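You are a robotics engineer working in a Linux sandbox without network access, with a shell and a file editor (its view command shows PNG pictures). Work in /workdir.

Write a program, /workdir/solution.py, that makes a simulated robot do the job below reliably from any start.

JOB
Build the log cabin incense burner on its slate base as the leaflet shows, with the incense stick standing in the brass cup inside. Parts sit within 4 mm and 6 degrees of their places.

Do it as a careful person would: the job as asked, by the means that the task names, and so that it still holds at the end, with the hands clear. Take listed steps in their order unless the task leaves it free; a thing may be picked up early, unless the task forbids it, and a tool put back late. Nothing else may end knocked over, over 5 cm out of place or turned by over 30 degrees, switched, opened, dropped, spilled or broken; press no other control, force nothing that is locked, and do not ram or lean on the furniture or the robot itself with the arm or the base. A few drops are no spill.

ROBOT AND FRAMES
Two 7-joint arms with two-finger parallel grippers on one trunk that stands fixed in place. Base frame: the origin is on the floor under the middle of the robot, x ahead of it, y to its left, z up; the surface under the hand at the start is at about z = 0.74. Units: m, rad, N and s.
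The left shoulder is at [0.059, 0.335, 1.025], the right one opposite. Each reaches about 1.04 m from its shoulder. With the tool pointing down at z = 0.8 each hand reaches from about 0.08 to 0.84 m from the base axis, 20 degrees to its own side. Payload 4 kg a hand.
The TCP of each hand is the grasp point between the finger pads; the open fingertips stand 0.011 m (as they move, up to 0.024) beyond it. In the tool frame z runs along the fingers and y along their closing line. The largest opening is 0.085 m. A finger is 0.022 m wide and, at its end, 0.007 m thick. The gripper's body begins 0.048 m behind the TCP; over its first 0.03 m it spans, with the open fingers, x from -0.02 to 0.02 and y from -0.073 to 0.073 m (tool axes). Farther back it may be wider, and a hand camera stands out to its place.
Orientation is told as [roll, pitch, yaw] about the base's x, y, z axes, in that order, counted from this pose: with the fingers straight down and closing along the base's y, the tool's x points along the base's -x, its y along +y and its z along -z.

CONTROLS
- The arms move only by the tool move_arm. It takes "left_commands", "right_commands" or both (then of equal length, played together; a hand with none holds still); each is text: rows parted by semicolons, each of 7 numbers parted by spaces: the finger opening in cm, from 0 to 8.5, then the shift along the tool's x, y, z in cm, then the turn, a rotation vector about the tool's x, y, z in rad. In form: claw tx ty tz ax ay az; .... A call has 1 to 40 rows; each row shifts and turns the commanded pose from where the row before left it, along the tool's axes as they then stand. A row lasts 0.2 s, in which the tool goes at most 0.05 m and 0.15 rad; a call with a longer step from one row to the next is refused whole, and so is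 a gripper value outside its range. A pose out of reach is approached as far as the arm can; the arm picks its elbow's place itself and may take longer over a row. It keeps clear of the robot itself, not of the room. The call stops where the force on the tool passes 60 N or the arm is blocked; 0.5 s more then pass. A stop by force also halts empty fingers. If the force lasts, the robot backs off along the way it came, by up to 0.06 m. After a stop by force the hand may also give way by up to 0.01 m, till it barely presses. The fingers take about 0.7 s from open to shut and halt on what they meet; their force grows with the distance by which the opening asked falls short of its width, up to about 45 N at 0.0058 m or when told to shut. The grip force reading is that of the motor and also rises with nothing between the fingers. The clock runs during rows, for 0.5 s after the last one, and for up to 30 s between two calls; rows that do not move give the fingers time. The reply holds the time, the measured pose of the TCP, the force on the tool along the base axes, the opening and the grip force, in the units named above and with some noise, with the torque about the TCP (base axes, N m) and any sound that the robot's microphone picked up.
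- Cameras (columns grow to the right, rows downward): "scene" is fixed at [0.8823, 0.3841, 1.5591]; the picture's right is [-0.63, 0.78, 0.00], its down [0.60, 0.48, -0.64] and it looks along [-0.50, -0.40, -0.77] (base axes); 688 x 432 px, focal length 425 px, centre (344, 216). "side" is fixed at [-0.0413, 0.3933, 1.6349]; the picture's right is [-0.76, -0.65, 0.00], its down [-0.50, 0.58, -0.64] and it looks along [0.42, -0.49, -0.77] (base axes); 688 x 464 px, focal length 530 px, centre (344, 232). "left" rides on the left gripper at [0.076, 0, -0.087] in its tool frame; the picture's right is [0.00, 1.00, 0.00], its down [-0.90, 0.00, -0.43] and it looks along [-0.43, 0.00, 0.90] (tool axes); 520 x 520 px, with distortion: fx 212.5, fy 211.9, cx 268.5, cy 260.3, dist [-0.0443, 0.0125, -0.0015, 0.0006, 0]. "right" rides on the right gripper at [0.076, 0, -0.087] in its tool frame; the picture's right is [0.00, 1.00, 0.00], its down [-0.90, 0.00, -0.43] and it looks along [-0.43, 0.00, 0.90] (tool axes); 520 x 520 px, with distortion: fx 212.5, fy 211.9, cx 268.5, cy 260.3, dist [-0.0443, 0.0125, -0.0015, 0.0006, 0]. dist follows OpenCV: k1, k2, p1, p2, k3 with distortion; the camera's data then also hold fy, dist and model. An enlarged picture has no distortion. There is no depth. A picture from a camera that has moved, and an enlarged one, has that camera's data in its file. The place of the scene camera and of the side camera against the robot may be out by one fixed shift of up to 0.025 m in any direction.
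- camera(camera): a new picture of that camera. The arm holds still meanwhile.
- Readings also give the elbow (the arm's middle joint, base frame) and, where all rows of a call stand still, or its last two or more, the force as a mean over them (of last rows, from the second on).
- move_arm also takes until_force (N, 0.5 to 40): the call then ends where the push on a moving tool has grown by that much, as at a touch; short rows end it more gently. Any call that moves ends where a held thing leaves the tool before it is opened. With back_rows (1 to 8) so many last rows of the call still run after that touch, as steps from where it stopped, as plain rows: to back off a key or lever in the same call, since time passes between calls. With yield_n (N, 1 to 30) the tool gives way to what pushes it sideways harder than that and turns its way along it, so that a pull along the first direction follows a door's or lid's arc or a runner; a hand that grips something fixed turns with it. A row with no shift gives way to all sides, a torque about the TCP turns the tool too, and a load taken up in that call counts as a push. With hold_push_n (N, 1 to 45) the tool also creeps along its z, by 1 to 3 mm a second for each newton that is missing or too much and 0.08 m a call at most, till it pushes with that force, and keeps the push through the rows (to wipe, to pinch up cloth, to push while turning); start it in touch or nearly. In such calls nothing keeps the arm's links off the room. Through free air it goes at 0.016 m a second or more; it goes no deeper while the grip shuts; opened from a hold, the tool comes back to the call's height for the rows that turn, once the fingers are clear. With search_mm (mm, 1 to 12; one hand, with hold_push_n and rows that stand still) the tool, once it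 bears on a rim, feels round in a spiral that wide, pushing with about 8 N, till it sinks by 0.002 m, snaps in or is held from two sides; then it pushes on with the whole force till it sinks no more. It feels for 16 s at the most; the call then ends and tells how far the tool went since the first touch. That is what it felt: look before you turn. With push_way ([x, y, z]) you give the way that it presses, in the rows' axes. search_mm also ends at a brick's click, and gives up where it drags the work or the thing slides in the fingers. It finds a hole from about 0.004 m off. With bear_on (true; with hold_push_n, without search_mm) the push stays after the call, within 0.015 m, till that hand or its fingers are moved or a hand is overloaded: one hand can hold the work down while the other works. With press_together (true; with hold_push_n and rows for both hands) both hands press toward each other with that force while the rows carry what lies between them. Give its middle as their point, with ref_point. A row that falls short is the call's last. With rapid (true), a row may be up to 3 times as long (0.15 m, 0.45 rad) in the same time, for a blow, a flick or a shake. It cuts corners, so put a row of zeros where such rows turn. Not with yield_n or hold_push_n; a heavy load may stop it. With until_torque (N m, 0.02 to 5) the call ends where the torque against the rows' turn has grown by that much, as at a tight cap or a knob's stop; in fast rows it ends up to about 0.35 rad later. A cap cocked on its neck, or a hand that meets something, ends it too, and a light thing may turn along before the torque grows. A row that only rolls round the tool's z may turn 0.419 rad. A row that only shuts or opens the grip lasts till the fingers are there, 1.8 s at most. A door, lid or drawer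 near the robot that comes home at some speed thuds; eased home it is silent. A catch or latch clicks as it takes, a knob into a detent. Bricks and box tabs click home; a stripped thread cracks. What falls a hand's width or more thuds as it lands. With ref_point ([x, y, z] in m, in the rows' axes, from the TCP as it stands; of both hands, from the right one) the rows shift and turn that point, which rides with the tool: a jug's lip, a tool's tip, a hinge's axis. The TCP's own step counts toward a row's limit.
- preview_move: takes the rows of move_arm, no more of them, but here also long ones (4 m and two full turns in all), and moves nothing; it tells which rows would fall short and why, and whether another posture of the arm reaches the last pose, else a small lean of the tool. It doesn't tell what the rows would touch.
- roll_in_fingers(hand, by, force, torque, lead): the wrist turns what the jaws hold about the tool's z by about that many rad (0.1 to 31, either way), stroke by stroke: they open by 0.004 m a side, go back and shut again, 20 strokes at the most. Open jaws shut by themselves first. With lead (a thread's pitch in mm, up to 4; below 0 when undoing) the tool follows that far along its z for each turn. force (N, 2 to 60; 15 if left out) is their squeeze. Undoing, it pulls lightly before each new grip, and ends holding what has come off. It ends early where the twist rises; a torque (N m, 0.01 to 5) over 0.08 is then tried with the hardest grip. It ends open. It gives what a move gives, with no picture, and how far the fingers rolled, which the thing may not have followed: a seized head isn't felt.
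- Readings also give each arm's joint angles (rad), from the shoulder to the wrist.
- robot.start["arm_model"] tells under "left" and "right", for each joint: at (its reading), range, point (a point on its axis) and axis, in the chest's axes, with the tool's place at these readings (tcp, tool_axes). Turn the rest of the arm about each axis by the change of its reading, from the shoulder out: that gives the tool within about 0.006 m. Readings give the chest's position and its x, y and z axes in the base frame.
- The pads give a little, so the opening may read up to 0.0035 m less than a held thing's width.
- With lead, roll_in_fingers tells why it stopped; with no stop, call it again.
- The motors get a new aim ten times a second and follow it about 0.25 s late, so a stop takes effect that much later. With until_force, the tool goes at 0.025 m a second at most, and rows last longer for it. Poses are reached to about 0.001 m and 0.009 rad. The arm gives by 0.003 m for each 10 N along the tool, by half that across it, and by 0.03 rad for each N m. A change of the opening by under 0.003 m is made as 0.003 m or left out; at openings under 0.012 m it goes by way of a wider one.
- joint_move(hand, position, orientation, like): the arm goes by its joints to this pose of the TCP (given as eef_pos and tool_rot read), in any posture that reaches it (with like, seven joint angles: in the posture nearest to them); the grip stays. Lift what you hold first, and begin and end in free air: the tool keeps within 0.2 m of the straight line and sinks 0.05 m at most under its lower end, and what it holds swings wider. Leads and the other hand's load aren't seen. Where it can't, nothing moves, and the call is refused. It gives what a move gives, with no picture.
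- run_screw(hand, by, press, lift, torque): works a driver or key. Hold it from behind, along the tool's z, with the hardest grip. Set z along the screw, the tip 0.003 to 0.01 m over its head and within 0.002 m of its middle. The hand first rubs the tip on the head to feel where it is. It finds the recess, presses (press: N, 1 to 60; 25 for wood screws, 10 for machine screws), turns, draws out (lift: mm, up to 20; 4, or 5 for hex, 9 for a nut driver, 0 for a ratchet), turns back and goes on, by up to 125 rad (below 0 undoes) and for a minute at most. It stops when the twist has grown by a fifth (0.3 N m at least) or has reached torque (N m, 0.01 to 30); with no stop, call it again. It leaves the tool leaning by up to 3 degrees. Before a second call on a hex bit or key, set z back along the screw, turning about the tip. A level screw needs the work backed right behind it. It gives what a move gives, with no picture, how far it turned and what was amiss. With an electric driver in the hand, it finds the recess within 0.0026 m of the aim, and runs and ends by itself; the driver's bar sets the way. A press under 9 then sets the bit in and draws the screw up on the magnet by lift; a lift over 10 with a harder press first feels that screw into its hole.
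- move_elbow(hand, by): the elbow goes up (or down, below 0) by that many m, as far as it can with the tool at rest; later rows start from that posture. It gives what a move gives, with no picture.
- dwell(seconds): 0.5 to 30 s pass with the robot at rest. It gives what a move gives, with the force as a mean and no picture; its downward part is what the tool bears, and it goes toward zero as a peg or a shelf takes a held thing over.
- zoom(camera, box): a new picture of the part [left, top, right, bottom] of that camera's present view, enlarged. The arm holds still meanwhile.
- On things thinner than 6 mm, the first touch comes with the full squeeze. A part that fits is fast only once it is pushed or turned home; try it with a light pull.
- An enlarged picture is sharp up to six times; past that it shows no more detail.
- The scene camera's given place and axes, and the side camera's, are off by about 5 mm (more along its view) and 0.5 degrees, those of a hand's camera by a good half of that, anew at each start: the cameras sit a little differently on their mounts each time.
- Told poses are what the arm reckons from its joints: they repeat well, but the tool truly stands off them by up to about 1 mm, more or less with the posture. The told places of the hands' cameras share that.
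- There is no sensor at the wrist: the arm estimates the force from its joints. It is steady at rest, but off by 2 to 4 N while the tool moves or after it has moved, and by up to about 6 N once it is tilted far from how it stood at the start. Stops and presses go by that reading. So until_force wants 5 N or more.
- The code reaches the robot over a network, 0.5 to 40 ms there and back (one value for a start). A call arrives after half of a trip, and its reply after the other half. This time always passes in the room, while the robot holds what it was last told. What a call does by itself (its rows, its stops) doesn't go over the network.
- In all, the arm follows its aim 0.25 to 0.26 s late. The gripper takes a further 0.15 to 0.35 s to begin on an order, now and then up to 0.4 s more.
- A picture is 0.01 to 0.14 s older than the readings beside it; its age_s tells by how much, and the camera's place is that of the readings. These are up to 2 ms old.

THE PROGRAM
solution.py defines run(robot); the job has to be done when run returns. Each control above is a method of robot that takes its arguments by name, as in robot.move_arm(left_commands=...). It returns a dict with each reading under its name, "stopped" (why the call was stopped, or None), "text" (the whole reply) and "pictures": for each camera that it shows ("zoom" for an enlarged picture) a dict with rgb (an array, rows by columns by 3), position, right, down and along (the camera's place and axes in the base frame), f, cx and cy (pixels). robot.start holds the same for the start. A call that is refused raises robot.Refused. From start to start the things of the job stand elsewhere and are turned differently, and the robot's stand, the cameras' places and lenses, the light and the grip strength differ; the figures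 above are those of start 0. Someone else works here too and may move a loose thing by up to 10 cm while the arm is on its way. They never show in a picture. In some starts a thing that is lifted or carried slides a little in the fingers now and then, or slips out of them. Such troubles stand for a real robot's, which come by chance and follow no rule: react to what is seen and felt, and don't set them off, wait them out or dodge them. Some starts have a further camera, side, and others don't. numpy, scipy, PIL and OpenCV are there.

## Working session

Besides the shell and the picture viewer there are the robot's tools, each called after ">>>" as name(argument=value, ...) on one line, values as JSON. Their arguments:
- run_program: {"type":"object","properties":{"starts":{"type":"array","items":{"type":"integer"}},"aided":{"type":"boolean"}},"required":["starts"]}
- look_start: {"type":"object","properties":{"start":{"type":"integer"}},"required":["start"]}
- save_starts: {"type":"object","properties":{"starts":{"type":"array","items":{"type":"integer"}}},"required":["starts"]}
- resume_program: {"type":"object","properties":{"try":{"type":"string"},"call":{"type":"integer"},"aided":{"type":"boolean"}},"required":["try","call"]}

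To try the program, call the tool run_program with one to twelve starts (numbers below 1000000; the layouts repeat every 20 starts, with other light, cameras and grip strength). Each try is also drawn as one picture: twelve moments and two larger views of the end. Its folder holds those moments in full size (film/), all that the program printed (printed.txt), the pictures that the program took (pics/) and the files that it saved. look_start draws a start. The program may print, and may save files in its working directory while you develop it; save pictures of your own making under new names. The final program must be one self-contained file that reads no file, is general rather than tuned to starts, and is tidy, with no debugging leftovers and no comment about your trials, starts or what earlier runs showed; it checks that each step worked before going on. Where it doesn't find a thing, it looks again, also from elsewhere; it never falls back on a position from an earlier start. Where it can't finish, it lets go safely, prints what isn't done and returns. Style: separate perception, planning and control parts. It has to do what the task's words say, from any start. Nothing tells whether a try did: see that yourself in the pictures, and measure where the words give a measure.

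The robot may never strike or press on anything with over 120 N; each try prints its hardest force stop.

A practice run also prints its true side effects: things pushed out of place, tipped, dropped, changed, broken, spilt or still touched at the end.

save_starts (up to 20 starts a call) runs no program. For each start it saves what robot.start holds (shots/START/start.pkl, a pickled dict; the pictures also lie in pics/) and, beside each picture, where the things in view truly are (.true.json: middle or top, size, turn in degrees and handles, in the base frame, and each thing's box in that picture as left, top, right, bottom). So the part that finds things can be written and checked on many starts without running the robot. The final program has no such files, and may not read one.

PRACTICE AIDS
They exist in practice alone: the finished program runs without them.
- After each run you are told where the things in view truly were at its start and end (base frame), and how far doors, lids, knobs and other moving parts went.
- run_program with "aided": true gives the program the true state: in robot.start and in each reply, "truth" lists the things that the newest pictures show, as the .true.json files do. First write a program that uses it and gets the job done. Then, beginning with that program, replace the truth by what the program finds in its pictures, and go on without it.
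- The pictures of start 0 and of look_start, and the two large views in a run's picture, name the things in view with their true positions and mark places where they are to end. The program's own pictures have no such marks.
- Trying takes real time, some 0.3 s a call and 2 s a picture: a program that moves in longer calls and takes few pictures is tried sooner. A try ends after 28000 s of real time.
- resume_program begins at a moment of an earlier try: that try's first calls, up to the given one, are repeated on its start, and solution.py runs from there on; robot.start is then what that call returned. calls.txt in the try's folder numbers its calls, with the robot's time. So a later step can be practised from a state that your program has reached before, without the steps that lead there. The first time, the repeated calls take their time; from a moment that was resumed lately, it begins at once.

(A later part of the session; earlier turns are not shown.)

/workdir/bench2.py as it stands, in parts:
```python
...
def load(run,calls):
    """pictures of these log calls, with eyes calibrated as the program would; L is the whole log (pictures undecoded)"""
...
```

```bash
cd /workdir && for s in 59 61 64 66 73; do echo == $s; grep "TROUBLE\|DROP\|INSPECT\|HANDOVER\|PUSH\|move.*False" runs/024_start$s/trace.txt | cut -c1-170; done
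```

```text
== 59
  98.3 #55 DROP short log row 10 of 18 at [549 -47 837]
  99.4 #56 TROUBLE the short log slipped out of the fingers [549 -47 837] 4.7s after grasp []
 126.6 #72 INSPECT 10s True short log 0.88 [504 -71 769] rNone up[-0.21 0.08 0.97]; TRUE short [504 -72 769] y-4.0 t12
 144.9 #78 INSPECT 3s True incense stick 0.93 [618 -35 774] rNone up[-0.00 0.00 1.00]; TRUE incense [619 -35 774] y88.0 t0
 232.4 #139 DROP long log row 20 of 38 at [494 157 859]
 233.7 #140 TROUBLE the long log slipped out of the fingers [494 157 859] 6.9s after grasp []
 255.1 #155 INSPECT 7s False long log 0.40 [461 238 754] r2 up[-0.00 0.71 0.71]; TRUE long [463 238 767] y-147.0 t167
 270.5 #161 INSPECT 7s True long log 0.66 [523 281 753] r0; TRUE long [524 281 753] y-90.0 t0
 296.6 #175 INSPECT 8s True long log 0.84 [462 238 767] rNone up[0.13 -0.10 0.99]; TRUE long [463 238 767] y-147.0 t167
 313.6 #181 INSPECT 5s True doorway 0.94 [428 136 769] r0; TRUE cabin [428 136 768] y-33.0 t0
 500.8 #311 DROP gable row 19 of 26 at [641 -41 956]
 502.1 #312 TROUBLE the gable slipped out of the fingers [641 -41 956] 6.6s after grasp []
 522.0 #327 INSPECT 6s True gable 0.73 [652 -14 852] rNone up[0.06 -0.02 1.00]; TRUE cabin [653 -14 852] y17.0 t3
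 536.8 #333 INSPECT 7s True doorway 0.87 [538 -31 784] rNone up[0.00 0.00 1.00]; TRUE cabin [539 -31 784] y-93.0 t0
 552.0 #339 INSPECT 3s True incense stick 0.94 [618 -35 774] rNone up[0.00 0.00 1.00]; TRUE incense [619 -35 774] y88.0 t0
 594.9 #371 INSPECT 8s True doorway 0.85 [538 -31 784] rNone up[0.00 0.00 1.00]; TRUE cabin [539 -31 784] y-93.0 t0
 610.8 #377 INSPECT 3s True incense stick 0.79 [618 -35 774] rNone up[0.00 0.00 1.00]; TRUE incense [619 -35 774] y88.0 t0
 636.5 #388 DROP roof row 15 of 22 at [640 -107 983]
 637.9 #389 TROUBLE the roof slipped out of the fingers [640 -107 983] 5.9s after grasp []
 665.5 #404 INSPECT 7s True roof 0.75 [614 -152 843] rNone up[0.65 -0.00 0.76]; TRUE cabin [615 -153 843] y-90.0 t40
 683.5 #410 INSPECT 7s True doorway 0.80 [538 -30 785] rNone up[0.00 0.00 1.00]; TRUE cabin [539 -31 784] y-93.0 t0
 699.0 #416 INSPECT 3s True incense stick 0.60 [618 -34 774] rNone up[0.00 0.00 1.00]; TRUE incense [619 -35 774] y88.0 t0
 708.5 #422 INSPECT 4s True gable 0.60 [615 -104 840] rNone up[0.00 -0.00 1.00]; TRUE cabin [614 -104 840] y-3.0 t0
 754.1 #449 DROP chimney row 19 of 23 at [606 -27 963]
 755.2 #450 TROUBLE the chimney slipped out of the fingers [606 -27 963] 6.9s after grasp []
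 775.3 #465 INSPECT 3s True chimney 0.96 [448 -114 757] r0; TRUE stone [448 -115 757] y122.0 t180
== 61
 123.0 #73 DROP short log row 16 of 19 at [663 4 824]
 124.3 #74 TROUBLE the short log slipped out of the fingers [664 4 823] 6.1s after grasp []
 146.2 #89 INSPECT 9s True short log 0.84 [642 -39 782] rNone up[0.16 0.09 0.98]; TRUE short [643 -39 781] y89.0 t9
 165.5 #95 INSPECT 9s True short log 0.87 [526 -20 770] rNone up[0.00 -0.00 1.00]; TRUE short [528 -19 769] y-80.0 t0
 182.5 #101 INSPECT 2s True incense stick 0.94 [595 -8 774] rNone up[0.00 0.00 1.00]; TRUE incense [597 -7 774] y-86.0 t0
 284.8 #178 DROP short log row 15 of 23 at [588 -60 857]
 286.1 #179 TROUBLE the short log slipped out of the fingers [588 -61 857] 5.8s after grasp []
 312.6 #195 INSPECT 8s True short log 0.89 [605 -107 783] rNone up[-0.38 0.20 0.90]; TRUE short [606 -107 782] y127.0 t154
 330.5 #201 INSPECT 3s True incense stick 0.93 [596 -8 774] rNone up[0.01 0.00 1.00]; TRUE incense [597 -7 774] y-86.0 t0
 426.4 #265 DROP doorway row 1 of 5 at [582 71 833]
 428.1 #266 TROUBLE the doorway slipped out of the fingers [582 71 834] 11.2s after grasp []
 448.4 #281 INSPECT 8s True doorway 0.70 [581 71 784] rNone up[0.00 -0.00 1.00]; TRUE cabin [583 72 784] y-170.0 t0
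 464.3 #287 INSPECT 3s True incense stick 0.72 [595 -8 773] rNone up[0.00 -0.00 1.00]; TRUE incense [597 -7 774] y-86.0 t0
 483.8 #298 DROP gable row 1 of 2 at [526 -20 879]
 531.9 #337 INSPECT 3s True incense stick 0.68 [595 -8 773] rNone up[0.01 0.00 1.00]; TRUE incense [597 -7 774] y-86.0 t0
 549.0 #342 TROUBLE the roof is not where it was [731 -381 740] 49.2s after grasp []
 572.7 #357 INSPECT 6s True roof 0.96 [793 -446 787] r0; TRUE cabin [794 -446 786] y-108.0 t0
 620.5 #376 INSPECT 6s True roof 0.97 [599 -271 787] r0; TRUE cabin [600 -270 786] y180.0 t0
 665.8 #403 DROP chimney row 15 of 25 at [517 -10 964]
 666.9 #404 TROUBLE the chimney slipped out of the fingers [517 -10 964] 5.9s after grasp []
 738.1 #460 INSPECT 5s False chimney 0.08 [704 -0 764] rNone up[0.31 0.79 0.52]; TRUE stone [6 335 16] y66.0 t90
 876.1 #563   move left False  left [26.5 2.0 0.0] 0.9deg F [1.9 -1.5 0.8] gap 85.1 sq 0
 876.1 #563 TROUBLE the left hand did not get to where it was sent [691 168 963] 215.1s after grasp []
 876.9 #564   move left False  left [-5.2 -1.4 62.3] 0.7deg F [1.0 -1.8 0.1] gap 85.1 sq 0
 877.9 #566   move left False  left [-28.1 -142.7 -6.6] 12.8deg F [0.2 -1.3 0.3] gap 85.1 sq 0
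 877.9 #566 TROUBLE the left hand did not get to where it was sent [691 168 970] 216.9s after grasp []
 878.6 #567   move left False  left [-5.4 0.6 64.5] 0.1deg F [-0.1 -2.0 0.4] gap 85.1 sq 0
 879.5 #569   move left False  left [-111.8 -267.6 -11.7] 25.4deg F [-0.2 -1.1 0.1] gap 85.1 sq 0
 879.5 #569 TROUBLE the left hand did not get to where it was sent [688 164 975] 218.5s after grasp []
 880.2 #570   move left False  left [-6.2 1.2 64.5] 0.6deg F [-0.3 -1.0 -0.1] gap 85.1 sq 0
 880.2 #571 INSPECT 5s False chimney 0.16 [700 4 773] rNone up[0.47 0.45 0.76]; TRUE stone [6 335 16] y66.0 t90
== 64
 140.1 #89 TROUBLE the long log slipped out of the fingers [711 198 839] 2.1s after grasp ['stopped in row 5 (left hand): the held thing left the tool; the comman']
 161.8 #104 INSPECT 7s True long log 0.89 [686 204 753] r1 up[-0.00 1.00 0.00]; TRUE long [687 203 753] y85.0 t90
 203.2 #132 DROP long log row 1 of 2 at [501 36 819]
 204.4 #133 TROUBLE the long log slipped out of the fingers [501 36 819] 8.6s after grasp []
 224.0 #148 INSPECT 8s True long log 0.95 [502 34 781] rNone up[-0.01 0.00 1.00]; TRUE long [503 32 782] y103.0 t0
 240.8 #154 INSPECT 2s True incense stick 0.88 [551 45 773] rNone up[-0.01 0.00 1.00]; TRUE incense [551 44 774] y11.0 t0
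 345.3 #214 HANDOVER from left
 384.7 #231   move right False stopped in row 1 (right hand): the force on the tool changed by as much as was asked; the  left [0.4 0.8 -3.3] 0.3deg F [1.0 -1.2 0.6] gap 
 400.8 #240 INSPECT 7s True long log 0.90 [389 210 752] r0; TRUE long [390 209 753] y-120.0 t0
 470.3 #283 DROP gable row 19 of 24 at [571 9 902]
 471.4 #284 TROUBLE the gable slipped out of the fingers [571 9 904] 6.5s after grasp []
 492.4 #299 INSPECT 6s True gable 0.78 [590 -4 832] rNone up[0.00 1.00 -0.03]; TRUE cabin [591 -6 834] y24.0 t90
 509.3 #305 INSPECT 7s True doorway 0.86 [472 27 784] rNone up[-0.00 -0.00 1.00]; TRUE cabin [473 25 784] y-76.0 t0
 524.7 #311 INSPECT 3s True incense stick 0.91 [551 45 773] rNone up[-0.00 -0.00 1.00]; TRUE incense [551 44 774] y11.0 t0
 534.6 #317 INSPECT 3s True long log 0.90 [600 57 807] rNone up[-0.00 -0.00 1.00]; TRUE long [600 56 808] y-76.0 t0
 554.9 #324 HANDOVER from left
 605.9 #350 INSPECT 5s True gable 0.93 [389 211 771] r0; TRUE cabin [389 209 772] y60.0 t0
 646.3 #375 DROP gable row 14 of 18 at [524 122 903]
 647.4 #376 TROUBLE the gable slipped out of the fingers [524 122 903] 5.4s after grasp []
 667.9 #391 INSPECT 6s True gable 0.82 [504 176 770] r0; TRUE cabin [505 174 772] y17.0 t0
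 711.0 #423 INSPECT 3s True incense stick 0.86 [551 45 773] rNone up[-0.01 -0.01 1.00]; TRUE incense [551 44 774] y11.0 t0
 736.9 #434 DROP roof row 16 of 22 at [562 -14 933]
 738.1 #435 TROUBLE the roof slipped out of the fingers [562 -14 934] 6.0s after grasp []
 763.5 #450 INSPECT 6s True roof 0.86 [578 -70 845] rNone up[0.62 -0.03 0.78]; TRUE cabin [578 -70 844] y-75.0 t39
 778.4 #456 INSPECT 4s False gable 0.40 [561 -52 795] rNone up[-0.73 0.59 -0.34]; TRUE cabin [569 -23 840] y-166.0 t0
 792.1 #462 INSPECT 6s True doorway 0.85 [473 25 785] rNone up[-0.00 -0.01 1.00]; TRUE cabin [473 25 784] y-76.0 t0
 806.6 #468 INSPECT 3s True incense stick 0.86 [552 45 774] rNone up[-0.00 -0.01 1.00]; TRUE incense [551 44 774] y11.0 t0
== 66
 120.5 #72 DROP short log row 19 of 23 at [430 47 822]
 121.8 #73 TROUBLE the short log slipped out of the fingers [430 47 822] 6.7s after grasp []
 142.1 #88 INSPECT 9s True short log 0.91 [419 16 784] rNone up[-0.17 0.05 0.98]; TRUE short [418 15 782] y-66.0 t10
 159.8 #94 INSPECT 3s True incense stick 0.96 [504 78 775] rNone up[0.00 0.00 1.00]; TRUE incense [503 77 774] y-127.0 t0
 192.1 #119 DROP long log row 19 of 23 at [513 46 856]
 193.2 #120 TROUBLE the long log slipped out of the fingers [513 46 856] 6.5s after grasp []
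 216.6 #135 INSPECT 8s False long log 0.00 [524 47 796] r0; TRUE long [523 47 794] y-154.0 t121
 235.3 #141 INSPECT 2s True incense stick 0.97 [504 78 775] rNone up[-0.00 0.00 1.00]; TRUE incense [503 77 774] y-126.0 t0
 244.3 #147 INSPECT 7s True short log 0.69 [572 93 771] rNone up[0.00 0.00 1.00]; TRUE short [572 93 769] y103.0 t0
 257.5 #153 INSPECT 8s True short log 0.88 [436 63 771] rNone up[0.00 0.00 1.00]; TRUE short [435 61 769] y-77.0 t0
 284.6 #167 INSPECT 9s False long log 0.00 [524 48 796] r0; TRUE long [523 47 794] y-154.0 t121
 304.8 #173 INSPECT 2s True incense stick 0.96 [504 78 775] rNone up[-0.00 -0.00 1.00]; TRUE incense [503 77 774] y-126.0 t0
 313.8 #179 INSPECT 9s True short log 0.68 [573 93 771] rNone up[-0.00 0.00 1.00]; TRUE short [572 93 769] y103.0 t0
 328.4 #185 INSPECT 10s True short log 0.90 [436 63 771] rNone up[-0.00 0.00 1.00]; TRUE short [435 61 769] y-77.0 t0
 358.6 #199 INSPECT 10s True long log 0.77 [524 48 796] rNone up[0.05 0.85 -0.52]; TRUE long [523 47 794] y-154.0 t121
 378.9 #205 INSPECT 9s True short log 0.89 [572 93 771] rNone up[-0.00 0.00 1.00]; TRUE short [572 93 769] y103.0 t0
 419.5 #220   move left False stopped in row 3 (left hand): the force on the tool changed by as much as was asked; the c left [0.5 0.5 -3.2] 0.3deg F [0.4 0.8 2.2] gap 26
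 509.1 #286 DROP long log row 1 of 2 at [512 26 845]
 510.4 #287 TROUBLE the long log slipped out of the fingers [512 26 845] 9.7s after grasp []
 531.0 #302 INSPECT 12s True long log 0.93 [514 28 807] rNone up[0.00 0.00 1.00]; TRUE long [514 29 808] y-168.0 t0
 558.0 #309 INSPECT 3s True incense stick 0.93 [503 77 773] rNone up[0.00 0.00 1.00]; TRUE incense [503 78 774] y-126.0 t0
 582.3 #318 DROP long log row 23 of 25 at [489 124 865]
 583.6 #319 TROUBLE the long log slipped out of the fingers [489 124 865] 7.5s after grasp []
 611.3 #335 INSPECT 11s True long log 0.88 [492 134 813] rNone up[0.01 0.26 0.97]; TRUE long [491 133 812] y-166.0 t16
 630.0 #341 INSPECT 3s True incense stick 0.97 [504 78 774] rNone up[0.00 0.00 1.00]; TRUE incense [503 78 774] y-126.0 t0
 689.2 #384 TROUBLE the gable slipped out of the fingers [573 309 884] 1.7s after grasp ['stopped in row 6 (left hand): the held thing left the tool; the comman']
 710.3 #399 INSPECT 5s True gable 0.95 [614 321 754] r1 up[0.00 1.00 0.00]; TRUE cabin [613 321 753] y97.0 t90
 725.5 #407 TROUBLE the gable slipped out of the fingers [718 307 875] 1.5s after grasp ['stopped in row 5 (left hand): the held thing left the tool; the comman']
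 745.6 #422 INSPECT 4s True gable 0.89 [719 306 773] r0; TRUE cabin [717 305 772] y94.0 t0
 784.2 #446 HANDOVER from left
 830.8 #464   move right False stopped in row 1 (right hand): the force on the tool changed by as much as was asked; the  left [0.5 -0.2 -1.8] 0.3deg F [0.2 0.8 0.4] gap 
 841.6 #472 INSPECT 5s True gable 0.93 [389 -179 771] r0; TRUE cabin [389 -178 772] y-90.0 t0
 861.9 #483 DROP gable row 1 of 2 at [436 62 879]
 882.2 #497   move left False  left [3.0 -16.3 -0.9] 1.4deg F [-0.7 -0.2 -1.3] gap 85.3 sq 0
 882.2 #497 TROUBLE the left hand did not get to where it was sent [555 61 964] 26.7s after grasp []
 883.1 #498   move left False  left [-0.4 -2.0 54.6] 0.0deg F [-1.1 -0.9 -1.9] gap 85.3 sq 0
 884.3 #500   move left False  left [-94.2 -49.3 -11.8] 10.9deg F [-0.4 -0.2 -1.7] gap 85.3 sq 0
 884.3 #500 TROUBLE the left hand did not get to where it was sent [524 49 975] 28.8s after grasp []
 885.2 #501   move left False  left [-0.0 -1.0 46.9] 0.6deg F [0.0 0.3 -1.9] gap 85.3 sq 0
 892.0 #505   move left False  left [-29.7 -39.2 -0.2] 5.0deg F [0.5 1.3 -1.2] gap 85.3 sq 0
 892.0 #505 TROUBLE the left hand did not get to where it was sent [530 53 963] 36.5s after grasp []
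 892.9 #506   move left False  left [-0.6 -1.2 54.2] 0.4deg F [-0.1 0.8 -2.3] gap 85.3 sq 0
 893.9 #508   move left False  left [-120.5 -169.8 -15.6] 21.3deg F [-0.1 1.0 -1.0] gap 85.3 sq 0
 893.9 #508 TROUBLE the left hand did not get to where it was sent [530 54 979] 38.4s after grasp []
 894.8 #509   move left False  left [0.3 -1.0 54.9] 0.1deg F [-0.3 0.5 -3.2] gap 85.3 sq 0
 894.8 #510 INSPECT 6s True doorway 0.82 [521 -0 786] rNone up[-0.00 -0.00 1.00]; TRUE cabin [521 -1 784] y12.0 t0
 906.6 #515   move left False  left [-41.8 -79.0 -0.6] 10.1deg F [1.3 0.3 -2.0] gap 85.3 sq 0
 906.6 #515 TROUBLE the left hand did not get to where it was sent [451 34 964] 51.1s after grasp []
 907.9 #516   move left False  left [-0.3 -1.6 28.4] 0.2deg F [0.5 -0.1 -2.8] gap 85.3 sq 0
 907.9 #517 INSPECT 3s True incense stick 0.87 [504 78 774] rNone up[-0.00 -0.00 1.00]; TRUE incense [503 78 774] y-126.0 t0
 980.9 #561   move left False  left [3.9 -17.6 -0.4] 1.7deg F [-0.7 2.0 -1.6] gap 85.3 sq 0
 980.9 #561 TROUBLE the left hand did not get to where it was sent [555 63 964] 26.2s after grasp []
 981.8 #562   move left False  left [-1.3 -2.3 54.8] 0.7deg F [1.0 0.9 -2.3] gap 85.3 sq 0
 982.8 #564   move left False  left [-105.2 -55.4 -13.4] 11.6deg F [0.2 1.0 -1.7] gap 85.3 sq 0
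 982.8 #564 TROUBLE the left hand did not get to where it was sent [535 55 977] 28.1s after grasp []
 983.7 #565   move left False  left [-1.2 -1.6 54.3] 0.5deg F [-1.5 0.0 -2.0] gap 85.3 sq 0
== 73
  83.6 #38 DROP incense stick row 19 of 19 at [484 50 832]
  84.7 #39 TROUBLE the incense stick slipped out of the fingers [484 50 832] 6.6s after grasp []
 103.8 #54 INSPECT 9s True short log 0.81 [319 38 754] r0; TRUE short [318 38 753] y104.0 t0
 122.2 #60 INSPECT 3s True incense stick 0.76 [500 39 771] rNone up[0.39 -0.63 -0.67]; TRUE incense [499 39 771] y-18.0 t131
 154.4 #78 TROUBLE the incense stick may not sit right [481 45 798] 12.8s after grasp []
 172.0 #93 INSPECT 2s True incense stick 0.83 [485 50 774] rNone up[0.00 0.00 1.00]; TRUE incense [486 50 774] y-108.0 t180
 208.4 #118 DROP short log row 28 of 29 at [485 121 825]
 209.5 #119 TROUBLE the short log slipped out of the fingers [485 121 825] 8.2s after grasp []
 233.2 #135 INSPECT 8s True short log 0.93 [485 120 770] rNone up[0.00 -0.00 1.00]; TRUE short [485 119 769] y0.0 t0
 248.3 #141 INSPECT 2s True incense stick 0.81 [485 50 774] rNone up[0.00 0.00 1.00]; TRUE incense [486 50 774] y-108.0 t180
 265.2 #149 DROP long log row 16 of 21 at [550 89 859]
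 266.3 #150 TROUBLE the long log slipped out of the fingers [550 89 859] 6.0s after grasp []
 288.4 #165 INSPECT 7s True long log 0.82 [559 114 796] rNone up[0.00 -0.07 1.00]; TRUE long [558 114 795] y85.0 t0
 303.8 #171 INSPECT 3s True incense stick 0.78 [485 50 774] rNone up[0.00 0.00 1.00]; TRUE incense [486 50 774] y-108.0 t180
 333.7 #196 TROUBLE the long log slipped out of the fingers [408 328 859] 1.7s after grasp ['stopped in row 6 (left hand): the held thing left the tool; the comman']
 355.5 #211 INSPECT 8s True long log 0.83 [457 335 754] r0; TRUE long [457 335 753] y-89.0 t180
 373.4 #217 INSPECT 8s True long log 0.93 [279 344 754] r0; TRUE long [278 344 753] y-76.0 t0
 475.3 #288   move right False stopped in row 3 (right hand): the force on the tool changed by as much as was asked; the  left [-0.4 -0.4 -3.3] 0.5deg F [-1.8 0.6 2.2] ga
 493.3 #299 DROP long log row 24 of 24 at [534 46 883]
 494.6 #300 TROUBLE the long log slipped out of the fingers [534 46 882] 8.0s after grasp []
 516.5 #315 INSPECT 10s True long log 0.87 [535 49 809] rNone up[-0.01 0.01 1.00]; TRUE long [534 49 808] y-90.0 t0
 534.0 #321 INSPECT 2s True incense stick 0.83 [485 49 774] rNone up[-0.01 0.01 1.00]; TRUE incense [486 50 774] y-108.0 t180
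 574.4 #347 DROP gable row 22 of 26 at [486 1 902]
 575.5 #348 TROUBLE the gable slipped out of the fingers [486 1 902] 7.0s after grasp []
 598.2 #363 INSPECT 8s False gable 0.00 [486 32 846] r0; TRUE cabin [485 31 846] y8.0 t0
 617.3 #369 INSPECT 9s True long log 0.79 [435 50 808] rNone up[-0.01 0.00 1.00]; TRUE long [435 50 808] y-90.0 t0
 637.0 #375 INSPECT 7s True long log 0.70 [535 49 809] rNone up[-0.01 0.00 1.00]; TRUE long [534 49 808] y-90.0 t0
 656.1 #381 INSPECT 8s True doorway 0.72 [405 50 784] rNone up[-0.01 0.00 1.00]; TRUE cabin [405 49 784] y-90.0 t0
 682.9 #395 INSPECT 7s False gable 0.29 [457 33 831] rNone up[-0.31 0.12 0.94]; TRUE cabin [485 31 846] y8.0 t0
 700.8 #401 INSPECT 9s True long log 0.77 [435 50 808] rNone up[-0.00 0.00 1.00]; TRUE long [435 50 808] y-90.0 t0
 720.6 #407 INSPECT 9s True long log 0.69 [535 49 808] rNone up[-0.00 0.00 1.00]; TRUE long [534 49 808] y-90.0 t0
 740.5 #413 INSPECT 8s True doorway 0.72 [405 50 784] rNone up[-0.00 0.00 1.00]; TRUE cabin [405 49 784] y-90.0 t0
 767.1 #427 INSPECT 6s False gable 0.00 [487 31 848] r0; TRUE cabin [485 31 846] y8.0 t0
 782.4 #433 INSPECT 9s True long log 0.62 [435 50 808] rNone up[-0.00 0.00 1.00]; TRUE long [435 50 808] y-90.0 t0
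 801.7 #439 INSPECT 7s True long log 0.69 [535 50 809] rNone up[-0.00 0.00 1.00]; TRUE long [534 49 808] y-90.0 t0
 818.9 #445 INSPECT 8s False doorway 0.19 [496 46 799] rNone up[-0.02 -0.50 -0.86]; TRUE cabin [405 49 784] y-90.0 t0
 833.8 #451 INSPECT 8s True doorway 0.69 [404 51 784] rNone up[-0.00 0.00 1.00]; TRUE cabin [405 49 784] y-90.0 t0
 859.0 #465 INSPECT 2s False incense stick 0.38 [485 50 774] rNone up[-0.00 0.00 1.00]; TRUE incense [486 50 774] y-108.0 t180
 892.2 #489 INSPECT 5s True gable 0.68 [486 31 846] rNone up[0.00 -0.00 1.00]; TRUE cabin [485 31 846] y8.0 t0
 906.4 #495 INSPECT 3s True incense stick 0.83 [485 50 774] rNone up[-0.00 0.00 1.00]; TRUE incense [486 50 774] y-108.0 t180
 966.6 #544 INSPECT 3s True incense stick 0.84 [485 50 774] rNone up[-0.01 0.01 1.00]; TRUE incense [486 50 774] y-108.0 t180
```

```bash
cd /workdir && export OMP_NUM_THREADS=1; python3 - <<'E'
import pickle,numpy as np
for run,calls in (('024_start66',[493,495,497,498,500,501,503,505,506,508,509,512,513,515,516,519,521]),('024_start61',[559,561,563,564,566,567])):
    L=pickle.load(open(f'runs/{run}/log.pkl','rb'))
    print(run, L[0][2]['arm_model']['left']['range'])
    for c in calls:
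        n,k,r=L[c]
        if n!='move_arm': continue
        print(c,list(k)[0][:5],len(list(k.values())[0].split(';')),'L',np.round(r['left_eef_pos'],3),np.round(r['left_tool_rot'],2),'q',np.round(r['left_joint angles'],2),'el',np.round(r['left_elbow'],2),'R',np.round(r['right_eef_pos'],2),(r['stopped'] or '')[:150])
    print(L[calls[2]][2]['text'][:900])
    del L
E
```

```text
024_start66 [[-3.05433, 3.05433], [-2.19911, 2.19911], [-3.05433, 3.05433], [0.03491, 2.53073], [-3.05433, 3.05433], [-2.04204, 2.04204], [-3.05433, 3.05433]]
493 left_ 14 L [0.4   0.135 0.961] [-0.    0.    2.61] q [ 2.77 -0.56  1.87  1.84  0.58  1.18 -0.56] el [0.27 0.4  1.39] R [ 0.35 -0.66  1.05] 
495 left_ 7 L [0.534 0.18  0.963] [-0.   -0.01  2.83] q [ 2.82 -0.74  2.04  1.46  0.66  1.35 -0.5 ] el [0.33 0.41 1.34] R [ 0.35 -0.66  1.05] 
497 left_ 6 L [0.554 0.061 0.964] [0.   0.   2.64] q [ 3.06 -1.09  1.61  1.21  1.11  1.7  -0.65] el [0.43 0.35 1.23] R [ 0.35 -0.66  1.05] 
498 left_ 5 L [0.555 0.063 0.979] [0.   0.   2.64] q [ 3.06 -1.03  1.68  1.18  1.03  1.68 -0.6 ] el [0.42 0.35 1.25] R [ 0.35 -0.66  1.05] 
500 left_ 7 L [0.523 0.049 0.975] [0.01 0.01 2.59] q [ 3.06 -0.99  1.69  1.29  0.99  1.62 -0.64] el [0.41 0.34 1.26] R [ 0.35 -0.66  1.05] 
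501 left_ 5 L [0.523 0.05  0.998] [0.01 0.02 2.58] q [ 3.06 -1.01  1.59  1.25  1.03  1.7  -0.65] el [0.41 0.35 1.25] R [ 0.35 -0.66  1.05] 
503 left_ 6 L [0.595 0.141 0.962] [ 0.   -0.    2.79] q [ 2.92 -1.08  1.65  1.18  1.08  1.68 -0.61] el [0.42 0.4  1.23] R [ 0.35 -0.66  1.05] 
505 left_ 7 L [0.529 0.053 0.963] [0.  0.  2.6] q [ 3.06 -1.07  1.6   1.28  1.08  1.68 -0.68] el [0.43 0.35 1.23] R [ 0.35 -0.66  1.05] 
506 left_ 5 L [0.53  0.054 0.979] [0.   0.01 2.6 ] q [ 3.06 -1.02  1.64  1.26  1.03  1.67 -0.65] el [0.42 0.35 1.25] R [ 0.35 -0.66  1.05] 
508 left_ 8 L [0.529 0.054 0.978] [0.   0.01 2.6 ] q [ 3.06 -1.04  1.6   1.26  1.06  1.69 -0.66] el [0.42 0.35 1.24] R [ 0.35 -0.66  1.05] 
509 left_ 5 L [0.528 0.055 0.994] [0.01 0.01 2.6 ] q [ 3.06 -0.98  1.68  1.24  0.98  1.66 -0.61] el [0.4  0.34 1.27] R [ 0.35 -0.66  1.05] 
513 left_ 7 L [0.483 0.092 0.963] [-0.    0.    2.63] q [ 2.92 -0.94  1.64  1.52  0.94  1.54 -0.75] el [0.39 0.39 1.28] R [ 0.35 -0.66  1.05] 
515 left_ 7 L [0.45  0.034 0.963] [0.   0.   2.49] q [ 3.06 -0.98  1.61  1.5   0.98  1.58 -0.76] el [0.4  0.34 1.27] R [ 0.35 -0.66  1.05] 
516 left_ 5 L [0.45  0.035 1.005] [0.   0.   2.49] q [ 3.06 -0.87  1.65  1.42  0.87  1.6  -0.67] el [0.38 0.34 1.3 ] R [ 0.35 -0.66  1.05] 
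519 right 20 L [0.404 0.556 1.049] [ 0.   -0.   -1.78] q [ 1.64 -0.61  1.66  1.58  0.6   1.51 -1.36] el [0.09 0.56 1.37] R [0.51 0.08 0.93] 
521 right 14 L [0.404 0.556 1.049] [ 0.   -0.   -1.78] q [ 1.64 -0.61  1.66  1.58  0.6   1.51 -1.36] el [0.09 0.56 1.37] R [ 0.55 -0.25  0.88] 
time_s: 882.2
left_eef_pos: [0.5545, 0.0611, 0.9637]
left_tool_rot: [0.003, 0.005, 2.637]
left_ft_force: [-0.7, -0.2, -1.3]
left_wrist_torque: [0.14, -0.16, 0.17]
left_finger_gap: 0.0853
left_grasp_force: 0.0
left_joint angles: [3.061, -1.089, 1.607, 1.206, 1.107, 1.7, -0.646]
left_elbow: [0.4301, 0.3481, 1.2251]
left hand out of reach, approached as far as the arm can: row 4 (row 4: joint 1 at its end (1 is at the shoulder); short by 0.017 m and 0.035 rad)
right_eef_pos: [0.3516, -0.6617, 1.0536]
right_tool_rot: [0.002, 0.005, -2.696]
right_ft_force: [1.4, 1.2, 0.7]
right_wrist_torque: [-0.19, 0.2, 0.03]
right_finger_gap: 0.034
right_grasp_force: 0.0
right_joint angles: [-0.185, 0.431, 1.028, 1.471, -0.374, 1.443, 1.665]
right_elbow: [0.236, -0.3718, 1.405]
left joints allow a turn about the tool's z of: [3.665, -2.443]
chest position: [-0.0, 0.0, 1.0248]
chest axes: [[1.0, 0.0, 0.0], [
024_start61 [[-3.05433, 3.05433], [-2.19911, 2.19911], [-3.05433, 3.05433], [0.03491, 2.53073], [-3.05433, 3.05433], [-2.04204, 2.04204], [-3.05433, 3.05433]]
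559 left_ 7 L [0.683 0.252 0.963] [0.   0.   3.01] q [ 2.88 -1.03  2.01  0.86  0.89  1.63 -0.36] el [0.41 0.41 1.25] R [ 0.38 -0.57  1.05] 
561 left_ 6 L [0.581 0.16  0.963] [-0.    0.    2.82] q [ 2.89 -0.89  1.94  1.27  0.82  1.49 -0.52] el [0.38 0.4  1.29] R [ 0.38 -0.57  1.05] 
563 left_ 6 L [0.692 0.169 0.963] [0.   0.   2.88] q [ 3.06 -1.17  1.7   0.68  1.21  1.8  -0.35] el [0.44 0.35 1.2 ] R [ 0.38 -0.57  1.05] 
564 left_ 5 L [0.692 0.172 0.97 ] [0.   0.01 2.89] q [ 3.06 -1.16  1.7   0.68  1.21  1.8  -0.36] el [0.44 0.35 1.2 ] R [ 0.38 -0.57  1.05] 
566 left_ 7 L [0.692 0.169 0.969] [0.   0.01 2.89] q [ 3.06 -1.18  1.64  0.68  1.27  1.82 -0.37] el [0.45 0.35 1.19] R [ 0.38 -0.57  1.05] 
567 left_ 5 L [0.692 0.17  0.975] [0.   0.01 2.89] q [ 3.06 -1.16  1.69  0.67  1.22  1.81 -0.36] el [0.44 0.35 1.2 ] R [ 0.38 -0.57  1.05] 
time_s: 876.1
left_eef_pos: [0.6917, 0.169, 0.9626]
left_tool_rot: [0.003, 0.0, 2.88]
left_ft_force: [1.9, -1.5, 0.8]
left_wrist_torque: [0.09, 0.27, 0.03]
left_finger_gap: 0.0851
left_grasp_force: 0.1
left_joint angles: [3.061, -1.169, 1.703, 0.682, 1.21, 1.798, -0.354]
left_elbow: [0.445, 0.3482, 1.195]
left hand out of reach, approached as far as the arm can: row 4 (row 4: joint 1 at its end (1 is at the shoulder); short by 0.027 m and 0.017 rad)
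right_eef_pos: [0.3772, -0.5659, 1.0518]
right_tool_rot: [0.001, 0.0, 2.164]
right_ft_force: [0.3, 1.0, -0.5]
right_wrist_torque: [-0.14, 0.04, -0.06]
right_finger_gap: 0.0851
right_grasp_force: 0.0
right_joint angles: [-1.269, 0.319, -0.848, 1.574, 0.244, 1.36, -0.583]
right_elbow: [0.0909, -0.454, 1.4261]
left joints allow a turn about the tool's z of: [3.316, -2.618]
chest position: [0.0001, -0.0001, 1.0247]
chest axes: [[1.0, 0.0, 0.0], [
```

```bash
cd /workdir && export OMP_NUM_THREADS=1; cat > joints.py <<'E'
import pickle,numpy as np,glob,os,sys
out=pickle.load(open('joints.pkl','rb')) if os.path.exists('joints.pkl') else {}
for d in sys.argv[1:]:
    run=os.path.basename(d)
    if run not in out:
        if not os.path.exists(d+'/log.pkl'): continue
        L=pickle.load(open(d+'/log.pkl','rb'))
        out[run]=[(i,r['time_s'],np.array(r['left_joint angles']),np.array(r['right_joint angles']),np.array(r['left_eef_pos']),np.array(r['right_eef_pos']),np.array(r['left_elbow']),np.array(r['right_elbow']),[l[:150] for l in r.get('text','').split('\n') if 'out of reach' in l]) for i,(n,k,r) in enumerate(L) if 'time_s' in r and 'left_joint angles' in r]
        del L
    R=out[run]; s=run
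    for k,side in ((2,'L'),(3,'R')):
        q=np.array([r[k] for r in R]); f=[r[0] for r in R if r[k][1]<0]
        s+=' | %s q1 %.1f..%.1f q2min %.2f q3 %.1f..%.1f q5 %.1f flip@%s'%(side,q[:,0].min(),q[:,0].max(),q[:,1].min(),q[:,2].min(),q[:,2].max(),np.abs(q[:,4]).max(),(f[0],len(f)) if f else '-')
    print(s,'oor',sum(bool(r[8]) for r in R))
pickle.dump(out,open('joints.pkl','wb'))
E
timeout 550 python3 joints.py runs/01[2-6]_* runs/022_* runs/024_*
```

```text
012_start1 | L q1 -1.1..0.9 q2min 0.02 q3 -1.0..0.3 q5 0.7 flip@- | R q1 -0.5..0.9 q2min -0.00 q3 -0.3..0.8 q5 0.5 flip@(14, 1) oor 0
012_start13 | L q1 -0.5..1.0 q2min 0.01 q3 -0.8..0.8 q5 0.6 flip@- | R q1 -0.4..1.3 q2min -0.02 q3 -0.1..1.0 q5 0.7 flip@(14, 1) oor 0
012_start14 | L q1 -0.7..1.0 q2min 0.00 q3 -0.6..0.9 q5 0.6 flip@- | R q1 -0.3..1.1 q2min 0.00 q3 -0.6..0.7 q5 0.4 flip@- oor 0
012_start15 | L q1 -0.8..1.0 q2min 0.01 q3 -1.0..0.3 q5 0.8 flip@- | R q1 -0.7..1.0 q2min 0.02 q3 -1.2..0.3 q5 0.7 flip@- oor 0
012_start16 | L q1 -1.3..0.9 q2min 0.03 q3 -1.3..-0.0 q5 0.9 flip@- | R q1 -0.9..1.0 q2min 0.01 q3 -0.7..0.6 q5 0.5 flip@- oor 0
012_start17 | L q1 -0.7..1.3 q2min 0.00 q3 -0.5..0.9 q5 0.4 flip@- | R q1 -0.6..1.0 q2min 0.01 q3 -1.0..0.6 q5 0.6 flip@- oor 0
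012_start18 | L q1 -0.1..1.2 q2min 0.01 q3 -0.4..1.2 q5 0.6 flip@- | R q1 -0.4..1.2 q2min -0.11 q3 -0.7..1.0 q5 0.6 flip@(196, 1) oor 0
012_start19 | L q1 -1.2..0.6 q2min 0.03 q3 -1.2..-0.1 q5 1.1 flip@- | R q1 -0.4..1.0 q2min -0.00 q3 -0.4..0.6 q5 0.5 flip@(14, 1) oor 0
013_start23 | L q1 -1.3..1.0 q2min -0.26 q3 -1.2..0.3 q5 1.2 flip@(196, 10) | R q1 -1.3..0.8 q2min -0.17 q3 -1.1..0.3 q5 0.9 flip@(205, 11) oor 0
013_start26 | L q1 -1.4..1.1 q2min -0.18 q3 -1.5..0.8 q5 1.0 flip@(73, 7) | R q1 -3.1..1.2 q2min -1.00 q3 -2.2..0.6 q5 0.8 flip@(214, 26) oor 0
014_start21 | L q1 -1.4..1.0 q2min 0.01 q3 -1.1..0.6 q5 1.2 flip@- | R q1 -0.9..1.0 q2min 0.01 q3 -0.9..0.7 q5 0.9 flip@- oor 0
014_start24 | L q1 -1.6..0.8 q2min -0.17 q3 -1.5..0.3 q5 1.1 flip@(303, 3) | R q1 -0.3..1.6 q2min 0.00 q3 -0.6..1.2 q5 1.5 flip@- oor 0
014_start27 | L q1 -1.5..0.9 q2min 0.01 q3 -1.3..0.3 q5 1.0 flip@- | R q1 -1.5..1.2 q2min -0.14 q3 -1.4..0.2 q5 1.6 flip@(135, 4) oor 0
014_start29 | L q1 -1.3..1.5 q2min 0.00 q3 -1.1..0.6 q5 1.0 flip@- | R q1 -0.9..1.0 q2min 0.01 q3 -1.2..0.5 q5 1.3 flip@- oor 0
014_start32 | L q1 -1.0..1.1 q2min 0.01 q3 -0.9..1.1 q5 0.7 flip@- | R q1 -0.9..0.9 q2min -0.15 q3 -1.4..0.4 q5 0.8 flip@(59, 2) oor 0
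014_start35 | L q1 -0.9..0.9 q2min -0.16 q3 -1.0..0.4 q5 0.7 flip@(211, 1) | R q1 -0.8..1.4 q2min -0.16 q3 -1.3..0.3 q5 0.7 flip@(169, 1) oor 0
015_start0 | L q1 -1.9..-0.1 q2min -1.28 q3 -2.1..-0.6 q5 1.1 flip@(1, 8) | R q1 -0.4..-0.4 q2min 0.58 q3 -1.0..-1.0 q5 0.5 flip@- oor 0
016_start22 | L q1 -1.2..1.0 q2min 0.01 q3 -1.3..0.0 q5 0.8 flip@- | R q1 -0.4..1.4 q2min -0.01 q3 -0.2..1.0 q5 0.6 flip@(14, 1) oor 0
016_start25 | L q1 -1.6..0.9 q2min -0.05 q3 -1.8..-0.1 q5 1.2 flip@(104, 18) | R q1 -0.2..0.9 q2min 0.00 q3 -0.6..0.6 q5 0.4 flip@- oor 0
016_start28 | L q1 -0.9..0.7 q2min 0.01 q3 -0.7..0.2 q5 0.5 flip@- | R q1 -0.9..0.7 q2min 0.01 q3 -1.2..0.2 q5 1.1 flip@- oor 0
016_start31 | L q1 -0.6..0.9 q2min 0.01 q3 -0.4..0.4 q5 0.3 flip@- | R q1 -0.4..0.8 q2min 0.01 q3 -0.8..0.4 q5 0.4 flip@- oor 0
016_start35 | L q1 -0.9..1.1 q2min 0.01 q3 -1.2..0.4 q5 0.7 flip@- | R q1 -0.9..1.0 q2min 0.02 q3 -1.3..0.1 q5 0.7 flip@- oor 0
016_start39 | L q1 -1.0..0.9 q2min 0.01 q3 -1.0..0.2 q5 0.6 flip@- | R q1 -0.5..0.7 q2min 0.01 q3 -0.8..0.3 q5 0.4 flip@- oor 0
022_start40 | L q1 -0.8..1.1 q2min 0.00 q3 -1.0..0.4 q5 0.8 flip@- | R q1 -0.4..1.2 q2min 0.01 q3 -0.8..0.6 q5 0.4 flip@- oor 0
022_start42 | L q1 -1.0..1.1 q2min 0.01 q3 -0.9..0.9 q5 0.6 flip@- | R q1 -0.4..1.4 q2min -0.02 q3 -0.1..1.1 q5 0.7 flip@(14, 1) oor 0
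022_start43 | L q1 -0.8..0.9 q2min 0.01 q3 -0.6..0.5 q5 0.7 flip@- | R q1 -0.5..1.0 q2min 0.01 q3 -0.8..1.0 q5 1.1 flip@- oor 0
022_start45 | L q1 -0.8..1.1 q2min -0.09 q3 -0.5..0.6 q5 0.4 flip@(42, 1) | R q1 -1.5..1.0 q2min 0.01 q3 -1.0..0.3 q5 0.8 flip@- oor 0
022_start47 | L q1 -0.7..1.3 q2min 0.01 q3 -0.6..1.0 q5 1.3 flip@- | R q1 -0.7..1.0 q2min 0.01 q3 -0.9..0.6 q5 1.1 flip@- oor 0
022_start55 | L q1 -0.7..1.1 q2min -0.13 q3 -0.8..0.6 q5 0.8 flip@(39, 1) | R q1 -0.8..1.2 q2min 0.01 q3 -1.3..0.3 q5 0.6 flip@- oor 0
022_start57 | L q1 -1.1..1.1 q2min 0.01 q3 -1.0..0.7 q5 0.6 flip@- | R q1 -0.6..1.0 q2min 0.02 q3 -1.1..0.6 q5 0.6 flip@- oor 0
022_start59 | L q1 -1.4..0.8 q2min -0.13 q3 -0.9..0.3 q5 0.7 flip@(497, 4) | R q1 -0.6..1.1 q2min -0.13 q3 -0.7..1.0 q5 0.8 flip@(488, 4) oor 0
024_start42 | L q1 -1.0..1.2 q2min -0.15 q3 -0.9..1.2 q5 0.8 flip@(359, 6) | R q1 -0.7..1.4 q2min -0.12 q3 -1.0..1.1 q5 0.7 flip@(14, 7) oor 0
024_start59 | L q1 -1.2..0.8 q2min -0.22 q3 -1.2..0.2 q5 0.9 flip@(162, 1) | R q1 -0.8..1.0 q2min 0.01 q3 -0.7..0.5 q5 0.5 flip@- oor 0
024_start61 | L q1 -0.4..3.1 q2min -1.18 q3 -0.4..2.0 q5 1.3 flip@(461, 51) | R q1 -1.5..0.8 q2min -0.22 q3 -1.3..0.4 q5 1.1 flip@(438, 4) oor 6
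024_start64 | L q1 -1.4..1.0 q2min -0.26 q3 -1.8..0.8 q5 1.2 flip@(29, 2) | R q1 -0.9..1.6 q2min 0.01 q3 -1.0..1.2 q5 1.5 flip@- oor 0
024_start66 | L q1 -0.6..3.1 q2min -1.10 q3 -1.0..2.0 q5 1.1 flip@(459, 66) | R q1 -0.2..1.3 q2min -0.02 q3 -0.1..1.1 q5 1.0 flip@(14, 1) oor 14
024_start73 | L q1 -1.6..0.9 q2min -0.13 q3 -2.0..0.1 q5 1.1 flip@(198, 2) | R q1 -0.5..1.2 q2min -0.12 q3 -0.5..0.7 q5 1.0 flip@(14, 2) oor 0
```

```bash
cd /workdir && export OMP_NUM_THREADS=1; python3 - <<'E'
import pickle,numpy as np
np.set_printoptions(linewidth=200,suppress=True)
out=pickle.load(open('joints.pkl','rb'))
for run,k,a,b in (('024_start66',2,440,492),('024_start61',2,452,490),('013_start26',3,205,235)):
    print(run); last=None
    for r in out[run]:
        if a<=r[0]<=b and (last is None or np.abs(r[k]-last).max()>0.15):
            print(' ',r[0],r[k+2].round(2),r[k].round(2),'el',r[k+4].round(2)); last=r[k]
st=pickle.load(open('shots/0/start.pkl','rb'))
for s in('left','right'): print(s,{k:np.round(v,3).tolist() for k,v in st['arm_model'][s].items() if k in('at','point','axis')})
E
```

```text
024_start66
  440 [0.61 0.32 0.86] [-0.13  0.76 -0.27  1.37  0.22  1.04  1.26] el [0.34 0.37 1.33]
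  442 [0.61 0.32 0.79] [-0.13  0.87 -0.26  1.43  0.25  0.87  1.24] el [0.38 0.38 1.3 ]
  447 [ 0.37 -0.2   0.95] [1.63 0.55 0.54 1.87 0.92 0.22 0.06] el [0.05 0.11 1.38]
  458 [ 0.32 -0.16  1.02] [1.76 0.32 0.51 1.94 0.86 0.45 0.14] el [0.04 0.2  1.42]
  459 [0.35 0.59 1.05] [ 1.45 -0.51  1.72  1.63  0.5   1.45 -0.32] el [0.05 0.53 1.4 ]
024_start61
  453 [0.58 0.16 0.96] [ 0.64  0.68  0.62  1.26 -0.39  1.32  0.29] el [0.28 0.18 1.35]
  455 [0.72 0.17 0.96] [ 0.35  1.06  0.6   0.42 -0.51  1.72  0.13] el [0.41 0.21 1.23]
  457 [0.66 0.03 0.96] [ 0.57  1.04  0.54  0.44 -0.47  1.7   0.13] el [0.37 0.14 1.23]
  459 [ 0.58 -0.1   0.96] [ 0.8   1.06  0.55  0.42 -0.48  1.72  0.12] el [0.32 0.07 1.23]
  461 [0.27 0.29 0.96] [ 1.13 -0.22  0.78  2.3   0.19  1.   -0.24] el [0.03 0.41 1.44]
  463 [0.38 0.36 0.96] [ 0.85  0.21  1.13  2.03 -0.23  1.03  0.32] el [0.13 0.26 1.44]
  465 [0.44 0.25 0.96] [ 0.9   0.37  0.92  1.83 -0.33  1.1   0.37] el [0.16 0.21 1.41]
  467 [0.34 0.17 0.96] [ 1.27  0.15  0.86  2.04 -0.13  1.01  0.19] el [0.09 0.27 1.44]
  469 [0.35 0.59 1.05] [ 0.16  0.39  1.28  1.62 -0.37  1.41  0.66] el [0.22 0.31 1.41]
  487 [0.51 0.47 0.96] [ 0.35  0.63  1.09  1.57 -0.57  1.3   0.53] el [0.3  0.25 1.36]
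  489 [0.57 0.6  0.96] [-0.03  0.84  1.03  1.16 -0.7   1.49  0.46] el [0.38 0.35 1.3 ]
013_start26
  205 [ 0.36 -0.58  1.05] [-0.44  0.21  0.29  1.61 -0.05  1.34  0.  ] el [ 0.14 -0.37  1.44]
  214 [ 0.28 -0.19  0.96] [ 0.19 -0.01 -0.37  2.16 -0.    0.99  0.04] el [ 0.06 -0.34  1.45]
  216 [ 0.3  -0.06  0.96] [ 0.44  0.27 -0.51  1.88  0.15  1.03 -0.15] el [ 0.16 -0.29  1.43]
  218 [ 0.43 -0.09  0.96] [ 0.32  0.41 -0.37  1.65  0.16  1.11 -0.14] el [ 0.22 -0.28  1.41]
  220 [ 0.41 -0.22  0.96] [ 0.08  0.24 -0.28  1.88  0.08  1.03 -0.07] el [ 0.16 -0.33  1.43]
  222 [ 0.36 -0.58  1.05] [-0.51  0.21  0.22  1.61 -0.04  1.34 -0.02] el [ 0.13 -0.38  1.44]
left {'at': [-0.144, 0.43, -0.612, 1.432, 0.247, 1.357, 2.665], 'point': [[0.06, 0.33, -0.128], [0.059, 0.335, 0.0], [0.145, 0.354, 0.191], [0.229, 0.361, 0.384], [0.408, 0.262, 0.341], [0.5, 0.214, 0.319], [0.499, 0.214, 0.151]], 'axis': [[0.0, 0.0, -1.0], [-0.143, 0.99, 0.0], [0.412, 0.06, 0.909], [0.4, 0.885, -0.239], [0.868, -0.449, -0.212], [0.46, 0.888, 0.0], [-0.0, 0.0, -1.0]]}
right {'at': [-0.415, 0.581, -1.046, 1.56, 0.515, 1.301, 2.442], 'point': [[0.06, -0.33, -0.128], [0.058, -0.335, 0.0], [0.161, -0.387, 0.176], [0.264, -0.429, 0.355], [0.414, -0.295, 0.302], [0.492, -0.229, 0.274], [0.492, -0.229, 0.107]], 'axis': [[0.0, 0.0, 1.0], [0.403, 0.915, 0.0], [-0.502, 0.221, -0.836], [-0.46, 0.751, 0.475], [-0.738, -0.62, 0.266], [-0.644, 0.765, -0.0], [-0.0, 0.0, 1.0]]}
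```

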